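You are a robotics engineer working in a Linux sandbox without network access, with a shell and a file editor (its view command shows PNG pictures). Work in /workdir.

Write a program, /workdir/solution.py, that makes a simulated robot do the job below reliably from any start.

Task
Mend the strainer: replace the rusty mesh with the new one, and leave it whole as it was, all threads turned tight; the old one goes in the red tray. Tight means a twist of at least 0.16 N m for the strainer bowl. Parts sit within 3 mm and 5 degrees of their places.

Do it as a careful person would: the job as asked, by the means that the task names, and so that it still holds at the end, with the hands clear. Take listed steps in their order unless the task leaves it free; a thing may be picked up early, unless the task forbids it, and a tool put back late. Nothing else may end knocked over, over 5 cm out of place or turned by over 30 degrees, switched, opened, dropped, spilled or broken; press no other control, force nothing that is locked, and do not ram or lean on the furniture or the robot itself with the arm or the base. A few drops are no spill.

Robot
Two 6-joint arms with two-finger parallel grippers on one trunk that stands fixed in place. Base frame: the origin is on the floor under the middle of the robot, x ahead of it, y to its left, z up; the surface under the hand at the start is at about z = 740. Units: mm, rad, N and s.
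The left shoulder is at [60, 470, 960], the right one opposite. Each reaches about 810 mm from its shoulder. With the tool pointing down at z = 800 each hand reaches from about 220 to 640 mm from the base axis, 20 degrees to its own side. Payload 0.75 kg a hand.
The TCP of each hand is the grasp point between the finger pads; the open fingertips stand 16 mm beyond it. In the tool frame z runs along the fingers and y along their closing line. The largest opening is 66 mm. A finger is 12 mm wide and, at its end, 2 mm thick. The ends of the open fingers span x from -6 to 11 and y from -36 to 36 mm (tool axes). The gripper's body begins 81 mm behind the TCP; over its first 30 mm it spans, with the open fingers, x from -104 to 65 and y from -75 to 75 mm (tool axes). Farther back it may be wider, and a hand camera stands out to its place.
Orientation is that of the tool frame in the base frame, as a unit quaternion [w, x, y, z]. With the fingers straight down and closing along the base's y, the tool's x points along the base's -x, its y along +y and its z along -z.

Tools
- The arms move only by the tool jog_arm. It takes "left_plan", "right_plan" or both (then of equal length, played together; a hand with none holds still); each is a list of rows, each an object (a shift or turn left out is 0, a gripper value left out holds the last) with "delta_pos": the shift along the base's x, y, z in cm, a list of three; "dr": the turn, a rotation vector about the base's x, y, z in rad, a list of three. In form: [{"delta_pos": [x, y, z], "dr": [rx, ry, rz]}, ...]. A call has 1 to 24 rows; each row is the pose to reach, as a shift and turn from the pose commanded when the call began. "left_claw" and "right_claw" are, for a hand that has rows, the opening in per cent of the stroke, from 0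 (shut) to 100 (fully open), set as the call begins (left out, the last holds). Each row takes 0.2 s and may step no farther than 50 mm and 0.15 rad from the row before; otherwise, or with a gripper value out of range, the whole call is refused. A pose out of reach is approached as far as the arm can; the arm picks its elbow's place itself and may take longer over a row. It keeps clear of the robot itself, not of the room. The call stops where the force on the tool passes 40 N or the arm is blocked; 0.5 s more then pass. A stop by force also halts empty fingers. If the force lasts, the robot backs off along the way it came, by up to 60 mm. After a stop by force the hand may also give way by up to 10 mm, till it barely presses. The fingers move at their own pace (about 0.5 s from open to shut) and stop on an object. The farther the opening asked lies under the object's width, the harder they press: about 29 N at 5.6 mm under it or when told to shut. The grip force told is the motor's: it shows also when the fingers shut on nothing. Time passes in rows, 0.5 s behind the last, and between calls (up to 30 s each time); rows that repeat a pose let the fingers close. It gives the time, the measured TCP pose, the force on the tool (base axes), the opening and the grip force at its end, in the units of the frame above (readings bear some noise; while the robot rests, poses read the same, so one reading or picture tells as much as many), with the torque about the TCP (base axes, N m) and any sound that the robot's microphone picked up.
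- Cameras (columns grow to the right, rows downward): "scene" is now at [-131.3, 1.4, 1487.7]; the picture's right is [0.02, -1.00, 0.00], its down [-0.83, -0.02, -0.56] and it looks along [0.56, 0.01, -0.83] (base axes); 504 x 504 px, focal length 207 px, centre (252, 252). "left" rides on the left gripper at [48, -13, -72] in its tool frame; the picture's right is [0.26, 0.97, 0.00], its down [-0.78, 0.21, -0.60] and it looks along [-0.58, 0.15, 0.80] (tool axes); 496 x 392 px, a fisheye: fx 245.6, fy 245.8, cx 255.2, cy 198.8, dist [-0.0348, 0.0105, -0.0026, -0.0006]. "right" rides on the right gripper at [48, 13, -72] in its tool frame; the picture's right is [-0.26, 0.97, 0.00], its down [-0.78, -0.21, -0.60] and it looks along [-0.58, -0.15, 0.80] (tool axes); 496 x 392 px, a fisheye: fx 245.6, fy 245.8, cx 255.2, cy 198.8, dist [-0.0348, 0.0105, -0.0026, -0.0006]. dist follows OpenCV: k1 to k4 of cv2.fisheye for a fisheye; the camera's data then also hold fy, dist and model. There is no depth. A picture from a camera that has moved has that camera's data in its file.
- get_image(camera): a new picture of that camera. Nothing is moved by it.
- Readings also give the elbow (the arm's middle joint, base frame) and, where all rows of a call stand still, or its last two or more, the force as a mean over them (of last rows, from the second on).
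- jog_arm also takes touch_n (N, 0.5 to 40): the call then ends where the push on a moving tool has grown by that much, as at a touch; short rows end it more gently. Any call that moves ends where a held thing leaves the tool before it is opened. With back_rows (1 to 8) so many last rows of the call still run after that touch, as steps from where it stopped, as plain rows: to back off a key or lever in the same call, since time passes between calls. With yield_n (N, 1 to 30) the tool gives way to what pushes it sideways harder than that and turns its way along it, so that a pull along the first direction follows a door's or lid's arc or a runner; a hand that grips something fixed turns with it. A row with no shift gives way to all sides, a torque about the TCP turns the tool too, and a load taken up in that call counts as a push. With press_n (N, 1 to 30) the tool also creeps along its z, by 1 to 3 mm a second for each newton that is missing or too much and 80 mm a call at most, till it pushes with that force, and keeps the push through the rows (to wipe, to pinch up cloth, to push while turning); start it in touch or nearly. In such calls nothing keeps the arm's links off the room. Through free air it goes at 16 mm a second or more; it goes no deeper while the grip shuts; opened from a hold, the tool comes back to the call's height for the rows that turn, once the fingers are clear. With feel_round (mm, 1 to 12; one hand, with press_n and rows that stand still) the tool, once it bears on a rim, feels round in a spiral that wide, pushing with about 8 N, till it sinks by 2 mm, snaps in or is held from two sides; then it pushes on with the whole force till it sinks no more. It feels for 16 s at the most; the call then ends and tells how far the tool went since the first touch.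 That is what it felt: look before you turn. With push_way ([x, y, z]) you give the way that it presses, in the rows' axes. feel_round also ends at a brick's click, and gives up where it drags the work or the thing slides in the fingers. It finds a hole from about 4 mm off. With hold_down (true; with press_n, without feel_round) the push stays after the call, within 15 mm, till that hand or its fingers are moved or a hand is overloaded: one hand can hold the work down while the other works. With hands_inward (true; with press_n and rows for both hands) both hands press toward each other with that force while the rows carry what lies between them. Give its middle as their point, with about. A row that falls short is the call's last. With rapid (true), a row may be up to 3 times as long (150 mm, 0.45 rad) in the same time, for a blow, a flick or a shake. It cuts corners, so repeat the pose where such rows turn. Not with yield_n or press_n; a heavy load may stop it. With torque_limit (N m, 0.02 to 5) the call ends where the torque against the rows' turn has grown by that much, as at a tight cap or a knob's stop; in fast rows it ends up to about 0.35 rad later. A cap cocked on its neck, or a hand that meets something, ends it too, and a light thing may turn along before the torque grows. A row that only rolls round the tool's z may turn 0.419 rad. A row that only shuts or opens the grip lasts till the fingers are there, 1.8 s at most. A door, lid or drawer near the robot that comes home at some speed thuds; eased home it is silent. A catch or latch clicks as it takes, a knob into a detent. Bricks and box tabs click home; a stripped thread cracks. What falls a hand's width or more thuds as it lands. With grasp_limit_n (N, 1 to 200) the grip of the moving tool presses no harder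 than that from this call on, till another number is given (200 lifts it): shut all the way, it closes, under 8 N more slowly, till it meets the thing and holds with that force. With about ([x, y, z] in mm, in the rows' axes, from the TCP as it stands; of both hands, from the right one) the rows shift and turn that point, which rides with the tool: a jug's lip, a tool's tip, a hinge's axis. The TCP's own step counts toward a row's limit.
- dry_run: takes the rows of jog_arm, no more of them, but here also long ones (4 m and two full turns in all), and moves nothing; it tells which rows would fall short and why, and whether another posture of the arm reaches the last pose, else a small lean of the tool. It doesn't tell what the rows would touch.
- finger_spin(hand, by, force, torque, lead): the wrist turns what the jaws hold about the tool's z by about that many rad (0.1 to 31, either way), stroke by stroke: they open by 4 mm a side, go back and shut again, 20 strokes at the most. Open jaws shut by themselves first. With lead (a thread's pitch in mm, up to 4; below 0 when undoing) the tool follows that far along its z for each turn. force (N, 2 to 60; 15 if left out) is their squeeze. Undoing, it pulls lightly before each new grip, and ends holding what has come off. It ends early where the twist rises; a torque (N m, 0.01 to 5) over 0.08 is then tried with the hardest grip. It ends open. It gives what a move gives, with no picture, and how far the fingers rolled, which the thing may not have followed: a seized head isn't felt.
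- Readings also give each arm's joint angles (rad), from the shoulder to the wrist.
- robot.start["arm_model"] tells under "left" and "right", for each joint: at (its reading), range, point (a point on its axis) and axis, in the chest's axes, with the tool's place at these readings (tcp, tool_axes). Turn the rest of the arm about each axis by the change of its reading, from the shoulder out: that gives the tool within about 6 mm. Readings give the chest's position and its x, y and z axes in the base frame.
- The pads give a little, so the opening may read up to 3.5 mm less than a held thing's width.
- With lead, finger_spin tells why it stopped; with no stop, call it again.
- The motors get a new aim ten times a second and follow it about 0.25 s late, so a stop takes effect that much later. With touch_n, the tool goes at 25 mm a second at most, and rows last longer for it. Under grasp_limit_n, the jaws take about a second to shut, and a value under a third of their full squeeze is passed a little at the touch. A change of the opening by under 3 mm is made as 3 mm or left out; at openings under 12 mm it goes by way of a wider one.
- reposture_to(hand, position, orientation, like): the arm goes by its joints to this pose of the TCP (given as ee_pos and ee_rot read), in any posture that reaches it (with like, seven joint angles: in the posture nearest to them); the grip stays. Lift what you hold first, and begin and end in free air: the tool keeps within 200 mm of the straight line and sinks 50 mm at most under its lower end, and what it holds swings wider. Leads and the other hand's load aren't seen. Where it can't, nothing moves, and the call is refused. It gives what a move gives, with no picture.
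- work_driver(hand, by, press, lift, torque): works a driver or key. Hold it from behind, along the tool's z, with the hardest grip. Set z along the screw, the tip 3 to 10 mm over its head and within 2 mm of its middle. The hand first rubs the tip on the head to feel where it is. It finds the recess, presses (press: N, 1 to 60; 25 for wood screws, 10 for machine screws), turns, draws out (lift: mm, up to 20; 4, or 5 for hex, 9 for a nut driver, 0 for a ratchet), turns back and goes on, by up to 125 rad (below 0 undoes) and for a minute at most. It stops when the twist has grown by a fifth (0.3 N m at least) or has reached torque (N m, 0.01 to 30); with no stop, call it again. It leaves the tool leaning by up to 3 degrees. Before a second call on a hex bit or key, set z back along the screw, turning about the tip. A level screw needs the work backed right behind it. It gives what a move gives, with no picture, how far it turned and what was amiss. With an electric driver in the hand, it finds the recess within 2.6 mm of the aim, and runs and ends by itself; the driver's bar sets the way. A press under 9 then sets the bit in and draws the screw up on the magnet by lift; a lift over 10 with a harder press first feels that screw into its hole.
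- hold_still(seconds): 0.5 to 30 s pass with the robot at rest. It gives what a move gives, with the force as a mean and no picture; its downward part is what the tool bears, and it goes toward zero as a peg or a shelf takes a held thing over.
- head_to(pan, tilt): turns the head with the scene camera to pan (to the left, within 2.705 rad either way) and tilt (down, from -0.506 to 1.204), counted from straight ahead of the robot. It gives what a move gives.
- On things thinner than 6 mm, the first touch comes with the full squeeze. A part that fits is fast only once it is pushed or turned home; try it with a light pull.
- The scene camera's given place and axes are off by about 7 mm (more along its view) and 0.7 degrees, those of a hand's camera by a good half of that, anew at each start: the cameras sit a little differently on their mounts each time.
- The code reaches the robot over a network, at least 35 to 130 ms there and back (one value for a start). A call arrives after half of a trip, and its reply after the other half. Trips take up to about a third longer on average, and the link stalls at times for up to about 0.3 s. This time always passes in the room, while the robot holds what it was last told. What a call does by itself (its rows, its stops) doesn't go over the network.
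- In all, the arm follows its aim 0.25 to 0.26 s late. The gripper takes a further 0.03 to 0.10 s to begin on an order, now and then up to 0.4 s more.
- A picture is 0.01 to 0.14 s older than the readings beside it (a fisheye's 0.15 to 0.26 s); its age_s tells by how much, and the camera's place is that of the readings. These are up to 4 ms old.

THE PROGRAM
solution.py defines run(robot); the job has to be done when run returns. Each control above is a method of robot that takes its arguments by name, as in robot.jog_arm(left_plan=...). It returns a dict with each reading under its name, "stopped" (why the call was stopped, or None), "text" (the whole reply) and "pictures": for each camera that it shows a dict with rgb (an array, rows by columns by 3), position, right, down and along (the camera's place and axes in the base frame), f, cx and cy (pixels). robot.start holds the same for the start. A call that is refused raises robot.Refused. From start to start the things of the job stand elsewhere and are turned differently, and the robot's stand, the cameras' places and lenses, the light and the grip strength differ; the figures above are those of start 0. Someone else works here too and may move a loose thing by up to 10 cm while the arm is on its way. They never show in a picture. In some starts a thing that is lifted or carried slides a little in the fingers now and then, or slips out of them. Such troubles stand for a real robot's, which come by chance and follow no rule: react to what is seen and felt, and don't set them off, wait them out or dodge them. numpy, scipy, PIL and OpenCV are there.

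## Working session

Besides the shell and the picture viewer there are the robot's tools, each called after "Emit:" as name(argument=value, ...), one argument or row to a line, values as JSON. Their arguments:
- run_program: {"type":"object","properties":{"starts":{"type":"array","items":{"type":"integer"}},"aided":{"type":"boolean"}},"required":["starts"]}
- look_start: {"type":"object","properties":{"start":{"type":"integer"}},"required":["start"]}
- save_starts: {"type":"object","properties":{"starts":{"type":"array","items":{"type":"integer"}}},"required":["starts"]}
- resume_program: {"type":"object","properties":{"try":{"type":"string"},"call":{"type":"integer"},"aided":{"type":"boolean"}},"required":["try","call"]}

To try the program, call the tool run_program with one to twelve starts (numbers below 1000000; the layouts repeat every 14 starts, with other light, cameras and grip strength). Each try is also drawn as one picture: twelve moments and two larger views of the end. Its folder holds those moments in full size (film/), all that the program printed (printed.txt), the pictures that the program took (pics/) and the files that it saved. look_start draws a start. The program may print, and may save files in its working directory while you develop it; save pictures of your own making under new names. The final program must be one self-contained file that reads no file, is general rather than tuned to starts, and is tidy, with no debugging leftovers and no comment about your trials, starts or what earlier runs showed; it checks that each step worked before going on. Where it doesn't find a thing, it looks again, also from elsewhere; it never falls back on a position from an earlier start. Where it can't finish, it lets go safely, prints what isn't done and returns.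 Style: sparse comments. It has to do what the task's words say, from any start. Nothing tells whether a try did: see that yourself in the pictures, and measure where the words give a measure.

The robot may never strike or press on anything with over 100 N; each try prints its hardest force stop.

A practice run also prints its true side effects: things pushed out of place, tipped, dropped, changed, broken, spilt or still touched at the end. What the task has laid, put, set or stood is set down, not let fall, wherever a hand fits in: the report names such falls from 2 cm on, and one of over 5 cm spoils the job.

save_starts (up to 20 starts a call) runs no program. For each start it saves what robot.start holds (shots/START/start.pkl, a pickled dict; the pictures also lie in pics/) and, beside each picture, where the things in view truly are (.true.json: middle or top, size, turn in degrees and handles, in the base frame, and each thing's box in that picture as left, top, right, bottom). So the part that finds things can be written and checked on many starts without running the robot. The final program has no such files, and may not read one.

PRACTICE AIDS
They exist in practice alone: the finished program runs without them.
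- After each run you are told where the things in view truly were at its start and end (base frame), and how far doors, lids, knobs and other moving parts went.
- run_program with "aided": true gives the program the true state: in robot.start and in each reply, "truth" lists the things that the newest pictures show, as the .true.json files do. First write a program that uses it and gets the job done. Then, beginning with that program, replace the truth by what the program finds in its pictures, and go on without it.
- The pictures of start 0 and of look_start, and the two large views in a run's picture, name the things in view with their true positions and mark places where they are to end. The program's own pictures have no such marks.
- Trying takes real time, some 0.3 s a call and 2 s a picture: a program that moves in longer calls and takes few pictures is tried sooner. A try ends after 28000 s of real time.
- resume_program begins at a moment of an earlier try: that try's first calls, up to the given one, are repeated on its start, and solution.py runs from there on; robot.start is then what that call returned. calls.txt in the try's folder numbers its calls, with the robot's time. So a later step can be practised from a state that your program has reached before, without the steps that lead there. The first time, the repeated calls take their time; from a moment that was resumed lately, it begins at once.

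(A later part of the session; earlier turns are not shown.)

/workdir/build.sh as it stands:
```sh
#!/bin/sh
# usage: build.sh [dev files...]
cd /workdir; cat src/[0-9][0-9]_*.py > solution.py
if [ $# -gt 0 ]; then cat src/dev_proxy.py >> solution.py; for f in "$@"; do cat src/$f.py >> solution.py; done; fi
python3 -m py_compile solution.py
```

```bash
cd /workdir && cat src/50_bench.py src/60_hands.py
```

```text
# ---------------------------------------------------------------- looking and moving about

SEEN, SURE = 0.45, 0.55


def hand_pose(point, yaw, tilt, axis=Z, tip=TIP):
    R = turn(between(Z, axis)) @ attitude(yaw, tilt)
    return pose(point - R @ tip, R)


def facing(T):
    """The heading toward which the hand at T looks."""
    return bearing(np.cross(T[:3, 1], Z))


def at_height(p, z):
    return np.array([p[0], p[1], z])


def grounded(T):
    return aligned(shifted(T, (TABLE - T[2, 3]) * Z))


def note(*what):
    pass


class Bench:
    """What is on the table, and the ways to look at it and to move among it."""

    def __init__(self, robot):
        self.link = Link(robot)
        self.arms = self.right, self.left = Arm(self.link, "right"), Arm(self.link, "left")
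        self.cover, self.bowl, self.keeper = cover(), bowl(), keeper()
        self.old, self.new = mesh("rusty mesh"), mesh("new mesh")
        self.parts = [self.old, self.new, self.keeper, self.bowl, self.cover]
        self.stack = [self.old, self.keeper, self.bowl, self.cover]
        self.tray = tray()
        self.H = self.ground = None
        self.shunned = []
        self.surveyed = self.head_lost = self.steadied = False

    def loose_parts(self, but=None):
        """The parts that are known to rest on the table."""
        busy = self.stack + [arm.held for arm in self.arms] + [but]
        return [part for part in self.parts if part.T is not None and not part.lost and part not in busy]

    def obstacles(self, but=None):
        """Upright drums (place, radius, top) round all that stands on the table."""
        if self.H is None:
            return []
        drums = [(self.H[:3, 3], 31, TABLE + head(self.stack).height), (self.H[:3, 3], 60, TABLE + PLATE)]
        for x, y, radius, top in ((54, 30, 42, PLATE), (46, 11, 13, 52), (63, 0, 17, 52)):
            drums += [(place, radius, TABLE + top) for place in apply(self.H, rectangle(x, y, 0))]
        for thing in [self.tray] + self.loose_parts(but):
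            ends = apply(thing.T, [[0, 0, 0], [0, 0, thing.height]])
            lean = flat(thing.T[:3, 2])
            drums.append((ends.mean(0), thing.radius + lean * thing.height / 2, ends[:, 2].max() + lean * thing.radius))
        return drums

    def clearance(self, T, but=None, fingers=FINGERS):
        """The gap between the hand at T and everything else."""
        body = apply(T, HAND)
        points = np.r_[body, apply(T, fingers)]
        gaps = [np.maximum(np.hypot(*(points - place)[:, :2].T) - radius, points[:, 2] - top).min()
                for place, radius, top in self.obstacles(but)]
        return min(gaps + [body[:, 2].min() - TABLE])

    def hands_apart(self, T):
        """The gap between the right hand at T and the left one, where that holds the head down."""
        if not self.steadied:
            return np.inf
        return np.linalg.norm(apply(T, HAND)[:, None] - apply(self.left.tool, HAND), axis=2).min()

    def way(self, arm, goal):
        """A route to a tool pose over whatever stands between, or None."""
        start = arm.tool
        line = np.linspace(start[:3, 3], goal[:3, 3], 20)
        tops = [top for place, radius, top in self.obstacles() if np.hypot(*(line - place)[:, :2].T).min() < radius + 110]
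        floor = 15 + max(tops + [TABLE + (200 if self.H is None else 62)])
        points = np.r_[HAND, FINGERS]
        if arm.held:
            points = np.r_[points, apply(arm.grasp, octagon(arm.held.radius, 0))]

        def raised(T):
            return arm.in_reach(shifted(T, max(0, floor - apply(T, points)[:, 2].min()) * Z))

        def plumb(T, yaw):
            return raised(pose(T[:3, 3], attitude(yaw)))

        midway = pose(line[10])
        for stops in ([], [plumb(start, facing(start)), plumb(midway, arm.outward(line[10])), plumb(goal, facing(goal))]):
            path = arm.route([raised(start), *stops, raised(goal), goal], 36)
            if path:
                return path
        return None

    def go(self, arm, goal):
        path = self.way(arm, goal)
        if path is None:
            raise Trouble(f"the {arm.side} arm has no way to {np.round(goal[:3, 3])}")
        arm.follow(path)

    def rest(self, arm):
        place = np.array([arm.shoulder[0] + 300, 0.8 * arm.shoulder[1], TABLE + 250])
        if np.linalg.norm(arm.tool[:3, 3] - place) > 60:
            self.go(arm, hand_pose(place, arm.outward(place), 0))

    def travel(self, arm, goal):
        if not self.steadied:
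            self.rest(self.left if arm is self.right else self.right)
        self.go(arm, goal)

    def scan(self, *things):
        """The scene camera's view, and where it shows these things to stand."""
        for arm in self.arms:
            self.rest(arm)
        for pan, tilt in ((0, 1.0), (-0.3, 0.85), (0.3, 1.15)):
            self.link.call("head_to", pan=pan, tilt=tilt)
            view = View(self.link.picture("scene"))
            fits = [search(view, thing, lambda p: (np.abs(p[:, 0] - 420) < 280) & (np.abs(p[:, 1]) < 600))
                    for thing in things]
            note("survey", *[(fit.p, fit.score) for fit in fits])
            missing = [thing.name for thing, fit in zip(things, fits) if fit.score < SURE]
            if not missing:
                return view, *(grounded(fit.T) for fit in fits)
        raise Trouble(f"the {missing[0]} is nowhere in sight")

    def survey(self):
        """Find the strainer, the tray and the bare table."""
        view, self.H, self.tray.T = self.scan(head(self.stack), self.tray)
        self.ground = Ground(view, [(self.H[:3, 3], 104), (self.tray.T[:3, 3], self.tray.radius)])
        self.surveyed = True

    def calibrate(self, arm):
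        """Learn the hand camera's place and the joints' errors from four views of the strainer."""
        strainer = head(self.stack)
        top = apply(self.H, strainer.height * Z)
        arm.grip(arm.STROKE)
        shots = []
        for swing, tilt, back, up in ((0, 0.1, 130, 25), (0.9, 0.2, 70, 35), (-0.9, 0.2, 70, 35), (0, 0.3, 40, 30)):
            yaw = arm.outward(top) + swing
            self.travel(arm, arm.in_reach(hand_pose(top - back * heading(yaw) + up * Z, yaw, tilt)))
            shots.append((self.link.picture(arm.side), arm.q))
        arm.mount = find_mount([picture for picture, _ in shots], arm.mount, arm.width)[0]
        sightings = []
        for picture, q in shots:
            view = arm.view(picture, q)
            fit = track(view, strainer, self.H, 35, lean=0.06)
            note("view", fit.p, fit.score)
            if fit.score > SURE:
                sightings.append((q, inverse(view.T) @ fit.T))
        if len(sightings) < 3 or arm.calibrate(sightings) > 6:
            self.surveyed = False
            raise Trouble(f"the {arm.side} hand's views of the strainer do not agree")
        q, seen = sightings[-1]
        found = aligned(arm.tool_at(q) @ arm.mount @ seen)
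        apart = at_height((self.H - found)[:3, 3], 0)
        arm.offset, self.H = arm.offset + apart, shifted(found, apart)
        note("calibrated", arm.bias * 1e3, arm.offset, found[:3, 3])

    def see_head(self, view, blockers=()):
        fit = revisit(view, head(self.stack), aligned(self.H), (8, 30, 130), blockers, lean=0.015)
        note("head", fit.p, fit.axis * 57.3, fit.score, fit.weakest)
        self.head_lost = fit.score < SEEN
        if self.head_lost:
            raise Trouble("the strainer is not where it was")
        self.H = fit.T
        return fit.T

    def sees_tray(self, view, blockers=()):
        guesses = sweep(view, self.tray, [grounded(self.tray.T)], 35, blockers, view.tint(self.tray), keep=6)
        fit = polish(view, self.tray, guesses, [0.02, 0.02, self.tray.spin, 10, 10, 1], blockers)
        note("tray", fit.p, fit.score, fit.weakest, likeness(view, self.tray, fit.T))
        if fit.score * likeness(view, self.tray, fit.T) > 0.35:
            self.tray.T = fit.T
        return self.tray.T is fit.T

    def see_part(self, view, part):
        """The pose of a part that is on the head or about where it was on the table."""
        if part in self.stack:
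            part.T = self.see_head(view) @ pose(part.level * Z)
            return part.T
        fit = revisit(view.of(part), part, aligned(part.T) if part.upright else part.T, (7, 22),
                      lean=0.02 if part.upright else 0.08)
        note(part.name, fit.p, fit.axis * 57.3, fit.score, fit.weakest)
        if fit.weakest < SEEN:
            part.lost = True
            raise Trouble(f"the {part.name} is not where it was")
        part.T = fit.T
        return fit.T

    def see_held(self, arm, view):
        """Measure how the part sits in the fingers."""
        part, local = arm.held, view.of(arm.held).within(arm.tool)
        if not arm.holds:
            raise Trouble(f"the {part.name} is no longer in the fingers")
        spread, down = [0.04, 0.04, part.spin, 3, 1.5, 3], -arm.tool[2, :3]

        def fitted(slide, swing, yaw=0.0):
            guess = pose(TIP + slide * down, turn(swing * Y)) @ shifted(arm.grasp, -TIP) @ pose(R=turn(yaw * Z))
            fit = refine(local, part.shape, guess, spread, blur=5)
            fit.score -= 0.02 * bool(slide or swing) + 0.001 * abs(slide)
            return fit

        fits = [fitted(0, 0, yaw) for yaw in part.turns]
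        for slides, swings in (((-3, 0, 4), (0, 0.1, -0.1)), (range(-8, 33, 4), (0, 0.1, -0.1, 0.25, -0.25))):
            fits += [fitted(slide, swing) for slide in slides for swing in swings]
            fit = refine(local, part.shape, max(fits, key=lambda fit: fit.score).T, spread, blur=1.3)
            if fit.score > 0.62:
                break
        note("held", fit.p, fit.axis * 57.3, fit.score)
        if fit.score > SURE or fit.score > 0.4 and np.linalg.norm(fit.p - arm.grasp[:3, 3]) < 4:
            arm.grasp = fit.T
        part.T = arm.tool @ arm.grasp
        return part.T

    def look_down(self, post, back, up):
        """A picture of a place on the table, by the hand on its side."""
        arm = self.left if post[1] > 0 else self.right
        yaw = arm.outward(post)
        tops = [top + 20 for place, radius, top in self.obstacles() if flat(place - post) < radius + back + 110]
        arm.grip(arm.STROKE)
        self.travel(arm, arm.in_reach(hand_pose(at_height(post - back * heading(yaw), max(tops + [TABLE + up])), yaw, 0)))
        return arm.look()

    def locate_head(self):
        for back, up in ((90, 200), (150, 220), (30, 240)):
            with contextlib.suppress(Trouble):
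                self.see_head(self.look_down(self.H[:3, 3], back, up))
                return
        raise Trouble("the strainer is nowhere in sight")

    def locate(self, part):
        """Look for a part on the table, first near where it was, then from farther and farther off."""
        posts = [np.array([x, y, TABLE]) for y in (230, 60, -230, -420) for x in (360, 500)]
        if part.T is not None:
            posts = [part.middle] + sorted(posts, key=lambda post: flat(post - part.middle))

        def allowed(places):
            free = (places[:, 0] > self.ground.front) & (np.hypot(*(places - post[:2]).T) < 280)
            for other in [self.H] + [other.T for other in self.loose_parts(part)]:
                free &= np.hypot(*(places - other[:2, 3]).T) > 45
            return free & (np.min([np.hypot(*(places - arm.shoulder[:2]).T) for arm in self.arms], 0) < 720)

        for post in posts:
            for back, up in ((90, 170), (50, 110), (70, 120)):
                fit = search(self.look_down(post, back, up), part, allowed, [(head(self.stack).shape, self.H)])
                note("search", part.name, post, fit.p, fit.axis, fit.score)
                if fit.score < 0.5:
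                    break
                post, before = apply(fit.T, part.height / 2 * Z), post
                if up < 170 and flat(post - before) < 20 and fit.score > SURE:
                    part.T, part.lost = fit.T, False
                    return
        raise Trouble(f"the {part.name} is nowhere in sight")


# ---------------------------------------------------------------- picking and placing

GRIPS = sorted((0.6 * abs(tilt - 0.28) + 0.2 * abs(swing), tilt, swing)
               for tilt in np.arange(0, 0.78, 0.07) for swing in (0, 0.5, -0.5, 1, -1, 1.5, -1.5))
STEEPEST = 0.78


class Handler(Bench):
    """Picking parts up, standing them upright and setting them down."""

    def grip_pose(self, arm, part, T, tilt, swing=0.0):
        point = apply(T, part.hold * Z)
        return hand_pose(point, arm.outward(point) + swing, tilt, T[:3, 2])

    def best_grip(self, arm, part, place, later, routed=False):
        """How well (above 0 if at all) the arm takes the part at place and holds it at later places; tilt; swing."""
        best = (-99, -99, 0.0, 0.0)
        for cost, tilt, swing in GRIPS:
            if 1 - cost < best[0]:
                break
            G = self.grip_pose(arm, part, pose(place), tilt, swing)
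            gap = self.hands_apart(G) / 2.5 if part in self.stack else self.clearance(G, part)
            worth = min(arm.comfort(G), (gap - 4) / 16)
            if worth - cost > best[0]:
                worth = min([worth] + [arm.comfort(self.grip_pose(arm, part, pose(p), tilt)) for p in later])
            if worth - cost > best[0] and (not routed or worth < 0 or self.way(arm, G)):
                best = worth - cost, worth, tilt, swing
        return best[1:]

    def head_places(self, part):
        return [apply(self.H, z * Z) for z in (part.seat, part.clear + 15)]

    def handiness(self, part, place):
        """How well the right hand can take the part from there to the head: above 0 if at all."""
        worth, tilt, _ = self.best_grip(self.right, part, place, self.head_places(part))
        return min(worth - 0.2, (0.6 - tilt) / 0.3)

    def places(self, part, arm):
        """Bare places for a part, in the arm's reach and well apart from the others; the handy ones first."""
        points = self.ground.points[::4, ::4].reshape(-1, 3)
        room, depth = (grid[::4, ::4].ravel() for grid in (self.ground.room, self.ground.depth))

        def distance(p):
            return np.hypot(*(points - p)[:, :2].T)

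        room = np.min([room] + [distance(place) - radius for place, radius, _ in self.obstacles(part)], 0)
        room -= max(part.radius, part.height / 2 * self.lays(arm))
        fit = (room > 22) & (depth > 85) & (distance(arm.shoulder) < 680) & (distance(arm.shoulder) > 260)
        for other in self.loose_parts(part):
            fit &= distance(other.middle) > 85 + part.radius + other.radius
        for place in self.shunned:
            fit &= distance(place) > 50
        cost = distance(self.H[:3, 3]) - 4 * np.minimum(room, 60) + 3 * np.maximum(distance(self.right.shoulder) - 590, 0)
        found = [k for k in np.argsort(cost) if fit[k]]
        handy = np.zeros(len(points))
        handy[found[:120]] = [self.handiness(part, points[k]) for k in found[:120]]
        cost += 1e3 * (handy < 0.2) - 300 * np.minimum(handy, 0.8)
        return [points[k] for k in sorted(found, key=cost.__getitem__)]

    def align(self, arm, goal, tolerance, point=TIP, tries=3, upward=2.5):
        """Look and move until the hand is at the pose that goal makes of a picture."""
        for k in range(tries + 1):
            G = goal(arm.look())
            miss = arm.miss(G, point)
            twist = np.linalg.norm(turn_of(G[:3, :3] @ arm.tool[:3, :3].T))
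            note("align", miss, twist * 57.3)
            if flat(miss) < tolerance and abs(miss[2]) < max(upward, tolerance) and twist < 0.02 * tolerance or k == tries:
                return G
            if flat(miss) > 25:
                self.travel(arm, G)
            else:
                arm.move(G)

    def hover(self, arm, part, grip):
        """Bring the open fingers over a part; grip gives the tool's pose for a pose of the part."""
        if part in self.stack:
            part.T = self.H @ pose(part.level * Z)
        arm.grip(part.span + 24)
        top = part.T[2, 3] + (part.height if part.upright else part.radius)
        above = top + 22 - apply(grip(part.T), TIP)[2]
        self.travel(arm, arm.in_reach(shifted(grip(part.T), (above + 8) * Z)))
        self.align(arm, lambda view: arm.in_reach(shifted(grip(self.see_part(view, part)), above * Z)), 3.5, upward=12)

    def pick(self, arm, part, grip):
        self.hover(arm, part, grip)
        arm.move(grip(part.T))
        self.align(arm, lambda view: grip(self.see_part(view, part)), 1.2, upward=1.5, tries=4)
        if not arm.close_on(part.span):
            part.lost = part not in self.stack
            raise Trouble(f"the fingers missed the {part.name}")
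        arm.held, arm.grasp = part, inverse(arm.tool) @ part.T
        view = arm.look()
        self.see_held(arm, view)
        return view

    def pick_upright(self, arm, part, later):
        """Take a standing part with a grip that also serves at the later places."""
        place = apply(self.H, part.level * Z) if part in self.stack else part.T[:3, 3]
        worth, tilt, swing = self.best_grip(arm, part, place, later, routed=True)
        note("grip", part.name, worth, tilt, swing)
        return self.pick(arm, part, lambda T: self.grip_pose(arm, part, T, tilt, swing))

    def rise(self, arm, by, free=True):
        arm.move(arm.in_reach(shifted(arm.tool, by * Z)), step=15, free=free)

    def release(self, arm):
        part = arm.held
        part.T = arm.tool @ arm.grasp
        arm.relax()
        arm.grip(arm.span + 20)
        arm.held = None
        self.rise(arm, part.T[2, 3] + part.height + 22 - apply(arm.tool, TIP)[2])

    def holding_at(self, arm, place, axis=Z, swing=0.0):
        """The tool's pose that has the held part's foot at place, the hand swung that far from facing outward.

        The part stands along axis, or as nearly so as the hand can tilt; where that is too little, it lies.
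        """
        yaw, tilt = arm.outward(place) + swing, math.acos(-arm.grasp[2, 2])
        if tilt < STEEPEST + 0.08:
            G = aligned(arm.tool @ arm.grasp, axis) @ inverse(arm.grasp)
            R = turn(wrap(yaw - facing(G)) * axis) @ G[:3, :3]
        else:
            R = attitude(yaw, min(STEEPEST, tilt - arm.held.lying_pitch * self.lays(arm)))
        return pose(place - R @ arm.grasp[:3, 3], R)

    def lays(self, arm):
        """Whether the held part is too far from upright in the fingers to be stood up."""
        return arm.held is not None and math.acos(-arm.grasp[2, 2]) > arm.held.lying_pitch - 0.3

    def resting_at(self, arm, place, swing):
        """The tool's pose that has the held part's middle over place and its lowest point as high."""
        G = self.holding_at(arm, place, swing=swing)
        axis = (G @ arm.grasp)[:3, 2]
        lowest = min(z * axis[2] - r * flat(axis) for r, z in arm.held.shape.rims)
        return shifted(G, -at_height(axis * arm.held.height / 2, lowest))

    def set_down(self, arm, place, swing):
        """Lower the held part until the hand lags behind its aim, and let go."""
        part, lag = arm.held, 0.0

        def holding(height):
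            return self.resting_at(arm, place + height * Z, swing)

        self.travel(arm, holding(35))
        self.see_held(arm, arm.look())
        for height in (18, 9, *range(0, -25, -3)):
            arm.move(holding(height), step=5, free=False)
            before, lag = lag, -arm.miss(holding(height), arm.grasp[:3, 3])[2]
            note("down", height, lag)
            if lag > max(2.5, before + 1):
                if height + lag > 8:
                    self.see_held(arm, arm.look())
                if -arm.miss(holding(0), arm.grasp[:3, 3])[2] < 8 + 4 * (lag > 6):
                    laid = self.lays(arm)
                    self.release(arm)
                    if not laid:
                        part.T = pose(place) @ pose(R=aligned(part.T)[:3, :3])
                    return self.see_part(arm.look(), part)
                if lag > 12:
                    break
        self.shunned.append(place)
        raise Trouble(f"the {part.name} did not touch down")

    def choose(self, arm, places, gap):
        """The first of the places at which the arm can set the held part down with ease; the hand's swing there."""
        swings = (0, 0.7, -0.7, 1.2, -1.2)[::-1 if self.lays(arm) else 1]
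        for least, swing, place in itertools.product((0.75, 0.3), swings, places):
            G = self.resting_at(arm, place, swing)
            if (all(arm.comfort(shifted(G, up * Z)) > least for up in (-6, 35, 70))
                    and self.clearance(G, arm.held) > gap and self.way(arm, shifted(G, -20 * Z))):
                note("park", place, swing, least, self.lays(arm))
                return place, swing
        raise Trouble(f"there is no room to put the {arm.held.name} down")

    def park(self, arm):
        """Set the held part down on a bare place."""
        self.set_down(arm, *self.choose(arm, self.places(arm.held, arm), 12))

    def erect(self, part):
        """Take a fallen part with the hand leaning over its top, and stand it up; False if no hand can get at it.

        A part that points the wrong way is first taken from straight above and laid down another way round.
        """
        def grip(T, lean, roll):
            along = T[:3, 2] if flat(T[:3, 2]) > 0.5 else T[:3, 0]
            return hand_pose(apply(T, part.waist[0] * Z), bearing(along) + roll, -lean, tip=TIP - 7 * Z)

        ways = [part.T]
        if part.shape is TUBE:
            ways += [part.T @ pose(part.height * Z, turn(math.pi * X))]
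        elif part.T[2, 2] < -0.9:
            ways += [part.T @ pose(R=turn(k * math.pi / 4 * Z)) for k in range(1, 8)]
        options = []
        for T, arm, (lean, roll) in itertools.product(ways, self.arms, ((0.62, 0), (0, 0), (0, math.pi))):
            G = grip(T, lean, roll)
            worth = min(arm.comfort(G), arm.comfort(shifted(G, 45 * Z)), self.clearance(G, part) / 10)
            if worth > 0.1 and self.way(arm, G):
                options.append((worth + lean - 0.05 * abs(wrap(facing(G) - arm.outward(part.middle))), arm, T, lean, roll))
        if options:
            worth, arm, part.T, lean, roll = max(options, key=lambda option: option[0])
            note("erect", part.name, arm.side, worth, lean, roll)
            self.pick(arm, part, lambda T: grip(T, lean, roll))
            self.rise(arm, 40)
            self.park(arm)
        return bool(options)

    def shift(self, part):
        """Carry a standing part to a better place; False if neither hand can get at it."""
        here, options = part.T[:3, 3], []
        self.shunned.append(here)
        for arm in self.arms:
            for place in self.places(part, arm)[:8] if flat(here - arm.shoulder) < 760 else []:
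                later = [here + 70 * Z, place]
                options.append((self.best_grip(arm, part, here, later, routed=True)[0], arm, later))
        worth, arm, later = max(options, key=lambda option: min(option[0], 0.75), default=(0, None, None))
        note("shift", part.name, worth, arm and arm.side)
        if worth > 0:
            self.pick_upright(arm, part, later)
            self.rise(arm, 30)
            self.park(arm)
        return worth > 0

    def bring_near(self, part):
        """Move the part to where the right hand can use it, or else a neighbour that is in the way."""
        near = [other for other in self.loose_parts(part)
                if other.upright and other is not self.old and flat(other.middle - part.middle) < 160]
        near.sort(key=lambda other: flat(other.middle - part.middle))
        if not any(self.shift(one) for one in [part] * int(part.upright) + near):
            raise Trouble(f"neither hand can get at the {part.name}")

    def make_handy(self, part):
        if part.T is None:
            self.locate(part)
        for _ in range(5):
            if part.upright and self.handiness(part, part.T[:3, 3]) >= 0:
                return
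            if part.upright or not self.erect(part):
                self.bring_near(part)
        raise Trouble(f"the {part.name} cannot be brought within the right hand's reach")
```

```bash
cd /workdir && cat src/70_job.py src/dev_proxy.py src/x3.py src/none.py
```

```text
# ---------------------------------------------------------------- the job

THREAD = 6 * math.pi
ROLL = 2.8
STIFF, TIGHT = 0.42, 0.5


class Job(Handler):
    def __init__(self, robot):
        super().__init__(robot)
        self.screwed = THREAD

    def see_both(self, view):
        """The held part's pose in the head's frame."""
        part = self.right.held
        P = self.see_held(self.right, view)
        rel = inverse(self.see_head(view, [] if part in self.stack else [(part.shape, P)])) @ P
        O = turn((bearing(self.H[:3, 0]) - self.right.outward(self.H[:3, 3])) * Z)
        note("rel", part.name, O @ rel[:3, 3], (O @ rel[:3, 2])[:2] * 57.3)
        return rel

    def count_as_on(self, part):
        """Note that the part now rests loosely on the head."""
        self.stack.append(part)
        part.level = part.loose
        if part is self.bowl:
            self.screwed = 0.0

    def count_turn(self, by):
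        self.screwed = max(0.0, self.screwed + by)
        self.bowl.level = np.interp(self.screwed, [0, THREAD], [self.bowl.loose, self.bowl.seat])

    def foot_height(self):
        return apply(inverse(self.H) @ self.right.tool, self.right.grasp[:3, 3])[2]

    def lift_clear(self, part):
        """Draw the held part straight up along the head's axis."""
        arm = self.right
        for height in (part.entry + 4, part.clear + 15):
            if self.foot_height() < height - 3:
                rel = inverse(self.H) @ arm.tool @ arm.grasp
                G = shifted(arm.tool, self.H[:3, :3] @ (height * Z - apply(rel, part.hold * Z) + part.hold * Z))
                arm.move(arm.in_reach(G), step=8, free=False)
                note("lifted", height - self.foot_height())

    def steady(self, part):
        """Hold the head down by a corner of its plate with the left hand, well away from the part."""
        arm, above = self.left, apply(self.H, (part.level + part.hold + 90) * Z)

        def worth(G):
            apart = np.linalg.norm(apply(G, HAND) - above, axis=1).min()
            return min(1, 2 * arm.comfort(G), self.clearance(G, fingers=SHUT) / 10) * min(apart, 140)

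        poses = [hand_pose(corner, arm.outward(corner) + swing, tilt) @ pose(R=turn(roll * Z))
                 for corner in apply(grounded(self.H), rectangle(71, 46, PLATE))
                 for swing in (0, 0.4, -0.4, 0.8, -0.8, 1.2, -1.2) for tilt in (0.45, 0.6, 0.75, 0.3)
                 for roll in (1.6, -1.6, 2.6, -2.6)]
        poses = [G for G in sorted(poses, key=worth, reverse=True)[:20] if worth(G) > 50 and self.way(arm, G)]
        if not poses:
            raise Trouble("the left hand cannot get at the strainer's plate")
        note("steady", worth(poses[0]), apply(inverse(grounded(self.H)) @ poses[0], TIP), math.acos(-poses[0][2, 2]))
        arm.grip(0)
        self.travel(arm, shifted(poses[0], 15 * Z))
        self.steadied = True
        arm.move(shifted(poses[0], -3 * Z), step=4, free=False)
        for force in (5, 10, 15):
            arm.push(-force * Z)
            note("bear", arm.miss(poses[0], TIP))
        if abs(arm.miss(poses[0], TIP)[2]) > 9:
            raise Trouble("the left hand missed the strainer's plate")

    def let_up(self):
        if self.steadied:
            self.rest(self.right)
            self.rest(self.left)
            self.steadied = False

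    def unsnap(self):
        """Pull at a snapped part harder and harder; False if it holds, or brings the head up with it."""
        arm, start = self.right, self.foot_height()
        heavy, give = (21, 5) if self.steadied else (15, 1.5)
        self.link.sounds = ""
        for force in np.arange(3.5, 27, 2.5):
            arm.push(force * Z)
            risen = self.foot_height() - start
            note("pull", force, risen)
            if "pop" in self.link.sounds or force < heavy and risen > 5:
                return True
            if force > heavy and risen > give:
                break
        return False

    def comes_free(self):
        """Lift a loose part a little, and a little more; False if it stays down."""
        G, start = self.right.tool, self.foot_height()
        for height in (8, 12, 16):
            self.right.move(shifted(G, height * Z), step=3, free=False)
            note("pull", height, self.foot_height() - start)
            if self.foot_height() > start + 5:
                return True
        return False

    def take_off(self, part, later=()):
        arm = self.right
        if part.stuck:
            self.steady(part)
        self.see_both(self.pick_upright(arm, part, [*self.head_places(part), *later]))
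        if not (self.unsnap() if part.snaps else self.comes_free()):
            arm.push(-2 * Z)
            part.stuck = part.snaps
            if part is self.bowl:
                self.count_turn(1.0)
            raise Trouble(f"the {part.name} does not come off")
        self.stack.remove(part)
        self.see_both(arm.look())
        self.lift_clear(part)
        self.let_up()

    def remove(self, part):
        if part in self.stack:
            self.take_off(part)
            self.park(self.right)

    def grip_bowl(self, roll):
        """Turn the open hand to this roll, centre it on the bowl and shut it."""
        arm = self.right

        def centred(view):
            R = aligned(arm.tool, -Z)[:3, :3]
            return arm.in_reach(pose(apply(self.see_head(view), (SEAT + 60) * Z), R))

        arm.grip(arm.STROKE)
        arm.roll(roll - arm.q[5])
        self.align(arm, centred, 1.5, np.zeros(3), upward=7)
        if not arm.close_on(self.bowl.width):
            raise Trouble("the fingers missed the bowl")

    def reach_for_bowl(self):
        arm = self.right

        def grip(T):
            point = apply(T, 60 * Z)
            return arm.in_reach(pose(point, attitude(arm.outward(point))))

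        self.hover(arm, self.bowl, grip)
        arm.move(grip(self.bowl.T))

    def leave_bowl(self):
        self.right.relax()
        self.right.grip(self.right.STROKE)
        self.right.roll(-self.right.q[5])
        self.rise(self.right, 75)

    def undo_stroke(self, gently):
        """Turn the bowl back by one stroke; gives the turn, or 0 if the bowl resists."""
        arm = self.right
        self.grip_bowl(ROLL)
        before = arm.q[5]
        try:
            if gently and arm.roll(-0.45, 0.05) > STIFF:
                return 0.0
            arm.roll(-ROLL - arm.q[5], 0.3, torque_limit=STIFF)
        except Stopped:
            return 0.0
        finally:
            self.count_turn(arm.q[5] - before)
        return before - arm.q[5]

    def unscrew(self):
        self.reach_for_bowl()
        needed, done = self.screwed + 3, 0.0
        while done < needed:
            turned = self.undo_stroke(gently=not done)
            note("stroke", turned, self.link.readings["right_moment"][2])
            if not turned:
                break
            done += turned
        self.leave_bowl()

    def remove_bowl(self):
        if self.bowl in self.stack and self.screwed > 0:
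            self.unscrew()
        self.remove(self.bowl)

    def in_tray(self, part):
        return part in self.loose_parts() and np.all(np.abs(apply(inverse(self.tray.T), part.middle)[:2]) < [55, 45])

    def tray_floor(self):
        return at_height(self.tray.T[:3, 3], TABLE + 4)

    def discard(self):
        arm, part = self.right, self.old
        if self.in_tray(part):
            return
        (self.take_off if part in self.stack else self.take_up)(part, [self.tray_floor()])
        for _ in range(3):
            place, swing = self.choose(arm, [self.tray_floor()], -10)
            self.travel(arm, self.holding_at(arm, place + 50 * Z, swing=swing))
            view = arm.look()
            if self.sees_tray(view, [(part.shape, self.see_held(arm, view))]):
                break
            self.tray.T = self.scan(self.tray)[1]
        else:
            raise Trouble("the tray is not where it seems to be")
        self.set_down(arm, self.tray_floor(), swing)
        if not self.in_tray(part):
            raise Trouble("the rusty mesh is not in the tray")

    def take_up(self, part, later=()):
        self.make_handy(part)
        self.pick_upright(self.right, part, later or self.head_places(part))
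        self.rise(self.right, 30)

    def hold_over(self, height, tolerance):
        """Bring the held part's foot onto the head's axis at this height."""
        arm = self.right

        def goal(view=None):
            if view:
                self.see_both(view)
            return self.holding_at(arm, apply(self.H, height * Z), self.H[:3, 2])

        arm.move(goal())
        self.align(arm, goal, tolerance, arm.grasp[:3, 3])

    def lower_onto(self, part):
        """Lower the held part in stages, circling wider and wider where it sticks; True once it is down."""
        arm = self.right
        for stage in sorted({max(height, part.loose - 3) for height in (part.entry - 6, part.entry - 15, 0)}, reverse=True):
            rel = inverse(self.H) @ arm.tool @ arm.grasp
            guided = rel[2, 3] < part.entry
            step = at_height(-apply(rel, guided * part.hold * Z), stage - rel[2, 3])
            goal = shifted(arm.tool, self.H[:3, :3] @ step)
            for radius in (0, 2, 3.5) if guided else (0, 2, 3.5, 5):
                circle = [shifted(goal, radius * heading(k * math.pi / 5)) for k in range(11 if radius else 0)]
                arm.move(*circle, goal, step=6, free=False)
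                note("work", stage, radius, self.foot_height())
                if self.foot_height() < max(stage + 3, part.loose + 4.5):
                    break
            else:
                return False
            self.see_both(arm.look())
        return True

    def put_on(self, part):
        arm = self.right
        self.take_up(part)
        self.travel(arm, self.holding_at(arm, apply(self.H, (part.clear + 20) * Z)))
        self.hold_over(part.clear + 12, 2.5)
        for _ in range(3):
            self.hold_over(part.entry + 5, 1.3)
            if self.lower_onto(part):
                return self.count_as_on(part)
            self.see_both(arm.look())
        raise Trouble(f"the {part.name} does not go on")

    def press_home(self, part):
        """Press the gripped part harder and harder until it snaps in; else try it with a light pull."""
        arm = self.right
        self.link.sounds = ""
        for force in np.arange(5, 31, 2.5):
            arm.push(-force * Z)
            note("press", force, self.foot_height())
            if "snap" in self.link.sounds:
                return
        home = self.foot_height()
        arm.push(4 * Z)
        if self.foot_height() > home + 2.5:
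            arm.push(-2 * Z)
            raise Trouble(f"the {part.name} does not snap in")

    def fit(self, part):
        arm = self.right
        if part not in self.stack:
            self.put_on(part)
        elif part.snaps:
            self.pick_upright(arm, part, self.head_places(part))
        if part.snaps:
            self.press_home(part)
            part.level = part.seat
        if arm.held:
            self.release(arm)
        self.see_head(arm.look())

    def screw_stroke(self):
        """Turn the bowl on by one stroke, the slower the nearer the thread's end; True once it is tight."""
        arm, twist, firm = self.right, 0.0, 0.0
        self.grip_bowl(-ROLL)
        arm.push(-3 * Z)
        while arm.q[5] < ROLL - (0 if twist > 0.15 else 0.1):
            before = arm.q[5]
            step = 0.03 if twist > 0.15 else 0.12 if self.screwed > THREAD - 1.8 else 0.9
            twist = arm.roll(min(step, ROLL + 0.05 - before), 0.3)
            self.count_turn(arm.q[5] - before)
            firm = firm + step if twist > 0.15 else 0.0
            note("screw", self.screwed, twist)
            if twist > TIGHT or firm > 0.8 and twist > 0.25:
                return True
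        return False

    def fit_bowl(self):
        if self.bowl not in self.stack:
            self.fit(self.bowl)
        self.reach_for_bowl()
        tight = False
        while not tight and self.screwed < THREAD + 8:
            tight = self.screw_stroke()
        self.leave_bowl()
        if not tight or self.screwed < THREAD - 3:
            self.remove_bowl()
            raise Trouble("the bowl did not take the thread")

    def finish(self):
        self.see_head(self.look_down(self.H[:3, 3], 90, 200))
        view = self.look_down(self.old.middle, 50, 110)
        if not self.sees_tray(view, [(TUBE, self.see_part(view, self.old))]):
            self.tray.T = self.scan(self.tray)[1]
        self.discard()
        for arm in self.arms:
            self.rest(arm)

    def free_hands(self):
        """Leave both hands empty and up, with what they held set down."""
        for arm in self.arms:
            part = arm.held
            if part and not arm.holds:
                part.T, part.lost, arm.held = arm.tool @ arm.grasp, True, None
            elif part in self.stack:
                self.release(arm)
            elif part:
                if flat(arm.tool[:3, 3] - self.H[:3, 3]) < 50:
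                    self.lift_clear(part)
                self.let_up()
                self.park(arm)
            if apply(arm.tool, TIP)[2] < TABLE + 200:
                arm.grip(arm.STROKE)
                self.rise(arm, TABLE + 200 - apply(arm.tool, TIP)[2])
            self.let_up()

    def lies_seated(self, part):
        """Whether a part that slipped over the head has dropped onto its seat."""
        if part.T is None or flat(part.middle - self.H[:3, 3]) > 50:
            return False
        view = self.look_down(self.H[:3, 3], 70, 190)
        T = self.see_head(view, [(part.shape, self.H @ pose(part.loose * Z))]) @ pose(part.loose * Z)
        fit = track(view, part, T, 3, lean=0.03)
        note("seated", fit.p - T[:3, 3], fit.score, fit.weakest)
        return fit.weakest > SURE and np.linalg.norm(fit.p - T[:3, 3]) < 8

    def recover(self):
        """Free the hands and find again whatever has moved."""
        self.free_hands()
        if not self.surveyed:
            self.survey()
        if self.head_lost:
            self.locate_head()
        for part in self.parts:
            if part.lost and part not in self.stack:
                if self.lies_seated(part):
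                    self.count_as_on(part)
                else:
                    self.locate(part)
            part.lost = False

    def attempt(self, name, step):
        for retry in range(5):
            try:
                if retry:
                    self.recover()
                step()
                return True
            except Trouble as trouble:
                print(f"While {name}: {trouble}.")
        return False

    def give_up(self):
        try:
            self.free_hands()
            for arm in self.arms:
                self.rest(arm)
        except Trouble as trouble:
            print(f"While letting go: {trouble}.")

    def steps(self):
        return [("finding the strainer", self.survey),
                ("sighting it with the left hand", lambda: self.calibrate(self.left)),
                ("sighting it with the right hand", lambda: self.calibrate(self.right)),
                ("fetching the new mesh", lambda: self.make_handy(self.new)),
                ("taking off the cover", lambda: self.remove(self.cover)),
                ("taking off the bowl", self.remove_bowl),
                ("taking off the keeper", lambda: self.remove(self.keeper)),
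                ("putting the rusty mesh in the tray", self.discard),
                ("putting on the new mesh", lambda: self.fit(self.new)),
                ("pressing on the keeper", lambda: self.fit(self.keeper)),
                ("screwing on the bowl", self.fit_bowl),
                ("pressing on the cover", lambda: self.fit(self.cover)),
                ("checking the work", self.finish)]


def run(robot):
    job = Job(robot)
    steps = job.steps()
    for k, (name, step) in enumerate(steps):
        if not job.attempt(name, step):
            job.give_up()
            print("Not done:", "; ".join(name for name, _ in steps[k:]) + ".")
            return
    print("The strainer is mended.")


# ======== dev only ========
import pickle, time, traceback
np.set_printoptions(precision=1, suppress=True, linewidth=200)
RESUME = None
class Proxy:
    def __init__(s, robot):
        s._r = robot; s.start = robot.start; s.Refused = robot.Refused; s.truth = {}; s.base = 0; s.clock = 0
        s.log = [('start', s.pack(s.start))]; s._note(s.start)
    def pack(s, r):
        r = dict(r); r['pictures'] = {k: {**p, 'rgb': cv2.imencode('.png', np.asarray(p['rgb']))[1]} for k, p in (r.get('pictures') or {}).items()}
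        return r
    def _note(s, r):
        for t in r.get('truth') or []: s.truth[t['name']] = t
        s.clock = r.get('clock', s.clock)
    def __getattr__(s, name):
        f = getattr(s._r, name)
        def g(**kw):
            snap = JOB and copy.deepcopy(snapshot(JOB, True))
            r = f(**kw); s._note(r); p = s.pack(r); p['_snap'] = snap; p['_call'] = (name, kw); s.log.append((name, p))
            if name == 'get_image' and JOB and kw['camera'] != 'scene':
                a = getattr(JOB, kw['camera'])
                p['_arm'] = dict(tool=a.tool, mount=a.mount, width=a.width, grasp=a.grasp, held=a.held and a.held.name, H=JOB.H, stack=[x.name for x in JOB.stack], parts={x.name: x.T for x in JOB.parts}, side=kw['camera'])
            extra = {k: v for k, v in r.items() if v and k != 'pictures' and any(w in k for w in ('sound', 'stopped', 'heard'))} if name != 'get_image' else {}
            if extra: note('!!', {k: v for k, v in extra.items() if k in ('stopped', 'heard')})
            return r
        return g
    @property
    def n(s): return s.base + len(s.log) - 1
    def save(s): pickle.dump(s.log, open('log.pkl', 'wb'))
def fmt(x):
    if isinstance(x, (float, np.floating)): return '%.3g' % x if abs(x) < 100 else '%.1f' % x
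    if isinstance(x, (tuple, list)): return '(' + ' '.join(map(fmt, x)) + ')'
    return str(x)
JOB = PROXY = None
import builtins
def note(*a):
    with open('notes.txt', 'a') as f: builtins.print(f'[{PROXY.n} {PROXY.clock:.0f}s]', *map(fmt, a), file=f)
def print(*a): note('>>>', *a); builtins.print(f'[{PROXY.n}]', ' '.join(map(str, a))[:130])
def tr(*names): note('TRUE', *[(n, t['centre'], t['yaw'], t['tilt']) for n, t in PROXY.truth.items() if any(k in n for k in names) and 'centre' in t])
def snapshot(job, light=False):
    nm = lambda v: ('@', v.name) if isinstance(v, Thing) else [nm(x) for x in v] if isinstance(v, list) else v
    things = {t.name: {k: getattr(t, k) for k in ('T', 'lost', 'level', 'stuck') if hasattr(t, k)} for t in job.parts + [job.tray]}
    arms = {a.side: {k: nm(v) for k, v in vars(a).items() if k != 'link'} for a in (job.left, job.right)}
    own = {k: nm(v) for k, v in vars(job).items() if not isinstance(v, (Thing, Arm, Link, Ground)) and k not in ('parts', 'arms')}
    if light: return dict(things=things, arms=arms, own=own)
    return dict(things=things, arms=arms, own=own, ground=job.ground and vars(job.ground), readings={k: v for k, v in job.link.readings.items() if k not in ('pictures', 'truth')}, start=FIRST)
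def restore(job, S):
    by = {t.name: t for t in job.parts + [job.tray]}
    un = lambda v: by[v[1]] if isinstance(v, tuple) and len(v) == 2 and isinstance(v[0], str) and v[0] == '@' else [un(x) for x in v] if isinstance(v, list) else v
    for n, d in S['things'].items(): vars(by[n]).update(d)
    for n, d in S['arms'].items(): vars(getattr(job, n)).update({k: un(v) for k, v in d.items()})
    vars(job).update({k: un(v) for k, v in S['own'].items()}); job.link.readings.update(S['readings'])
    if S['ground']: job.ground = Ground.__new__(Ground); vars(job.ground).update(S['ground'])
def mark(tag):
    pickle.dump(snapshot(JOB), open(f'ck_{PROXY.n}.pkl', 'wb')); note('=====', tag)
def run(robot):
    global JOB, PROXY, FIRST
    PROXY = Proxy(robot); S = None
    FIRST = {**robot.start, 'pictures': {k: {**p, 'rgb': None} for k, p in robot.start.get('pictures', {}).items()}}
    if RESUME:
        import glob
        d = f'/workdir/runs/{RESUME[0]}'; cks = sorted(int(f.split('_')[-1][:-4]) for f in glob.glob(d + '/ck_*.pkl')); ck = max(c for c in cks if c <= RESUME[1])
        S = pickle.load(open(f'{d}/ck_{ck}.pkl', 'rb')); PROXY.start = FIRST = S['start']; PROXY.base = RESUME[1]
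        if ck != RESUME[1]:
            L = pickle.load(open(d + '/log.pkl', 'rb')); k = RESUME[1] - cks[0]
            for n, r in L[1:k + 1]: S['readings'].update({a: b for a, b in r.items() if a not in ('pictures', 'truth') and a[0] != '_'})
            S.update(L[k + 1][1].get('_snap') or {}); del L
    JOB = Job(PROXY)
    if S: restore(JOB, S)
    try: body(JOB)
    finally: PROXY.save()
def body(job):
    steps = job.steps()
    for k in range(getattr(job, 'done', 0), len(steps)):
        job.done = k; mark(steps[k][0])
        if not job.attempt(*steps[k]): job.give_up(); print('NOT DONE', steps[k][0]); return
        tr('head')
    job.done = len(steps); mark('end')
def body(job):
    steps = job.steps()
    rng = np.random.default_rng(int(abs(job.link.readings['right_ee_pos'][0]) * 10))
    plain, todo = job.set_down, [['cover', 'keeper'], ['bowl', 'rusty mesh'], ['bowl', 'keeper'], ['cover', 'rusty mesh']][rng.integers(4)]
    def set_down(arm, place, swing=0.0):
        part = arm.held
        if part.name not in todo: return plain(arm, place, swing)
        todo.remove(part.name)
        if part is job.old: place, swing = job.choose(arm, job.places(part, arm), 12)
        G = job.holding_at(arm, place + 45 * Z, swing=swing); job.travel(arm, G)
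        for _ in range(20):
            way = heading(rng.uniform(-math.pi, math.pi)); K = pose(G[:3, 3], turn(0.65 * way) @ G[:3, :3])
            if arm.route([K]) and job.clearance(K, part) > 10: arm.move(K); break
        arm.grip(arm.STROKE); job.rise(arm, 60); arm.grip(0); arm.look(); note('INJECT drop', part.name); tr(part.name)
        arm.grasp = shifted(arm.grasp, 60 * Z)
        raise Trouble('INJECTED DROP')
    Job.set_down = lambda s, *a: set_down(*a)
    for k in range(getattr(job, 'done', 0), len(steps)):
        job.done = k; name = steps[k][0]
        if 'tray' in name and rng.random() < 0.5:
            d = 80 * heading(rng.uniform(-1.8, 1.8)); job.tray.T = shifted(job.tray.T, d); note('INJECT tray', d)
        mark(name)
        if not job.attempt(*steps[k]): job.give_up(); print('NOT DONE', name); return
    job.done = len(steps); mark('end')
```

```bash
cd /workdir && ./build.sh x3 && cp -r src keep/src_034 && cat tools/n.sh && ls runs | tail -12 && df -h /workdir | tail -1
```

```text
#!/bin/sh
# n.sh run from to [exclude regex]
echo "== $1"; awk -F'[][ ]' -v a=$2 -v b=$3 '$2>=a && $2<=b' /workdir/runs/$1/notes.txt | grep -v -E "\] (${4:-TRUE})" | cut -c1-125
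032_start115
032_start119
032_start124
032_start130
033_start140
033_start142
033_start144
033_start145
033_start147
033_start149
033_start151
033_start152
/dev/vda        252G  5.8G   76G   8% /
```

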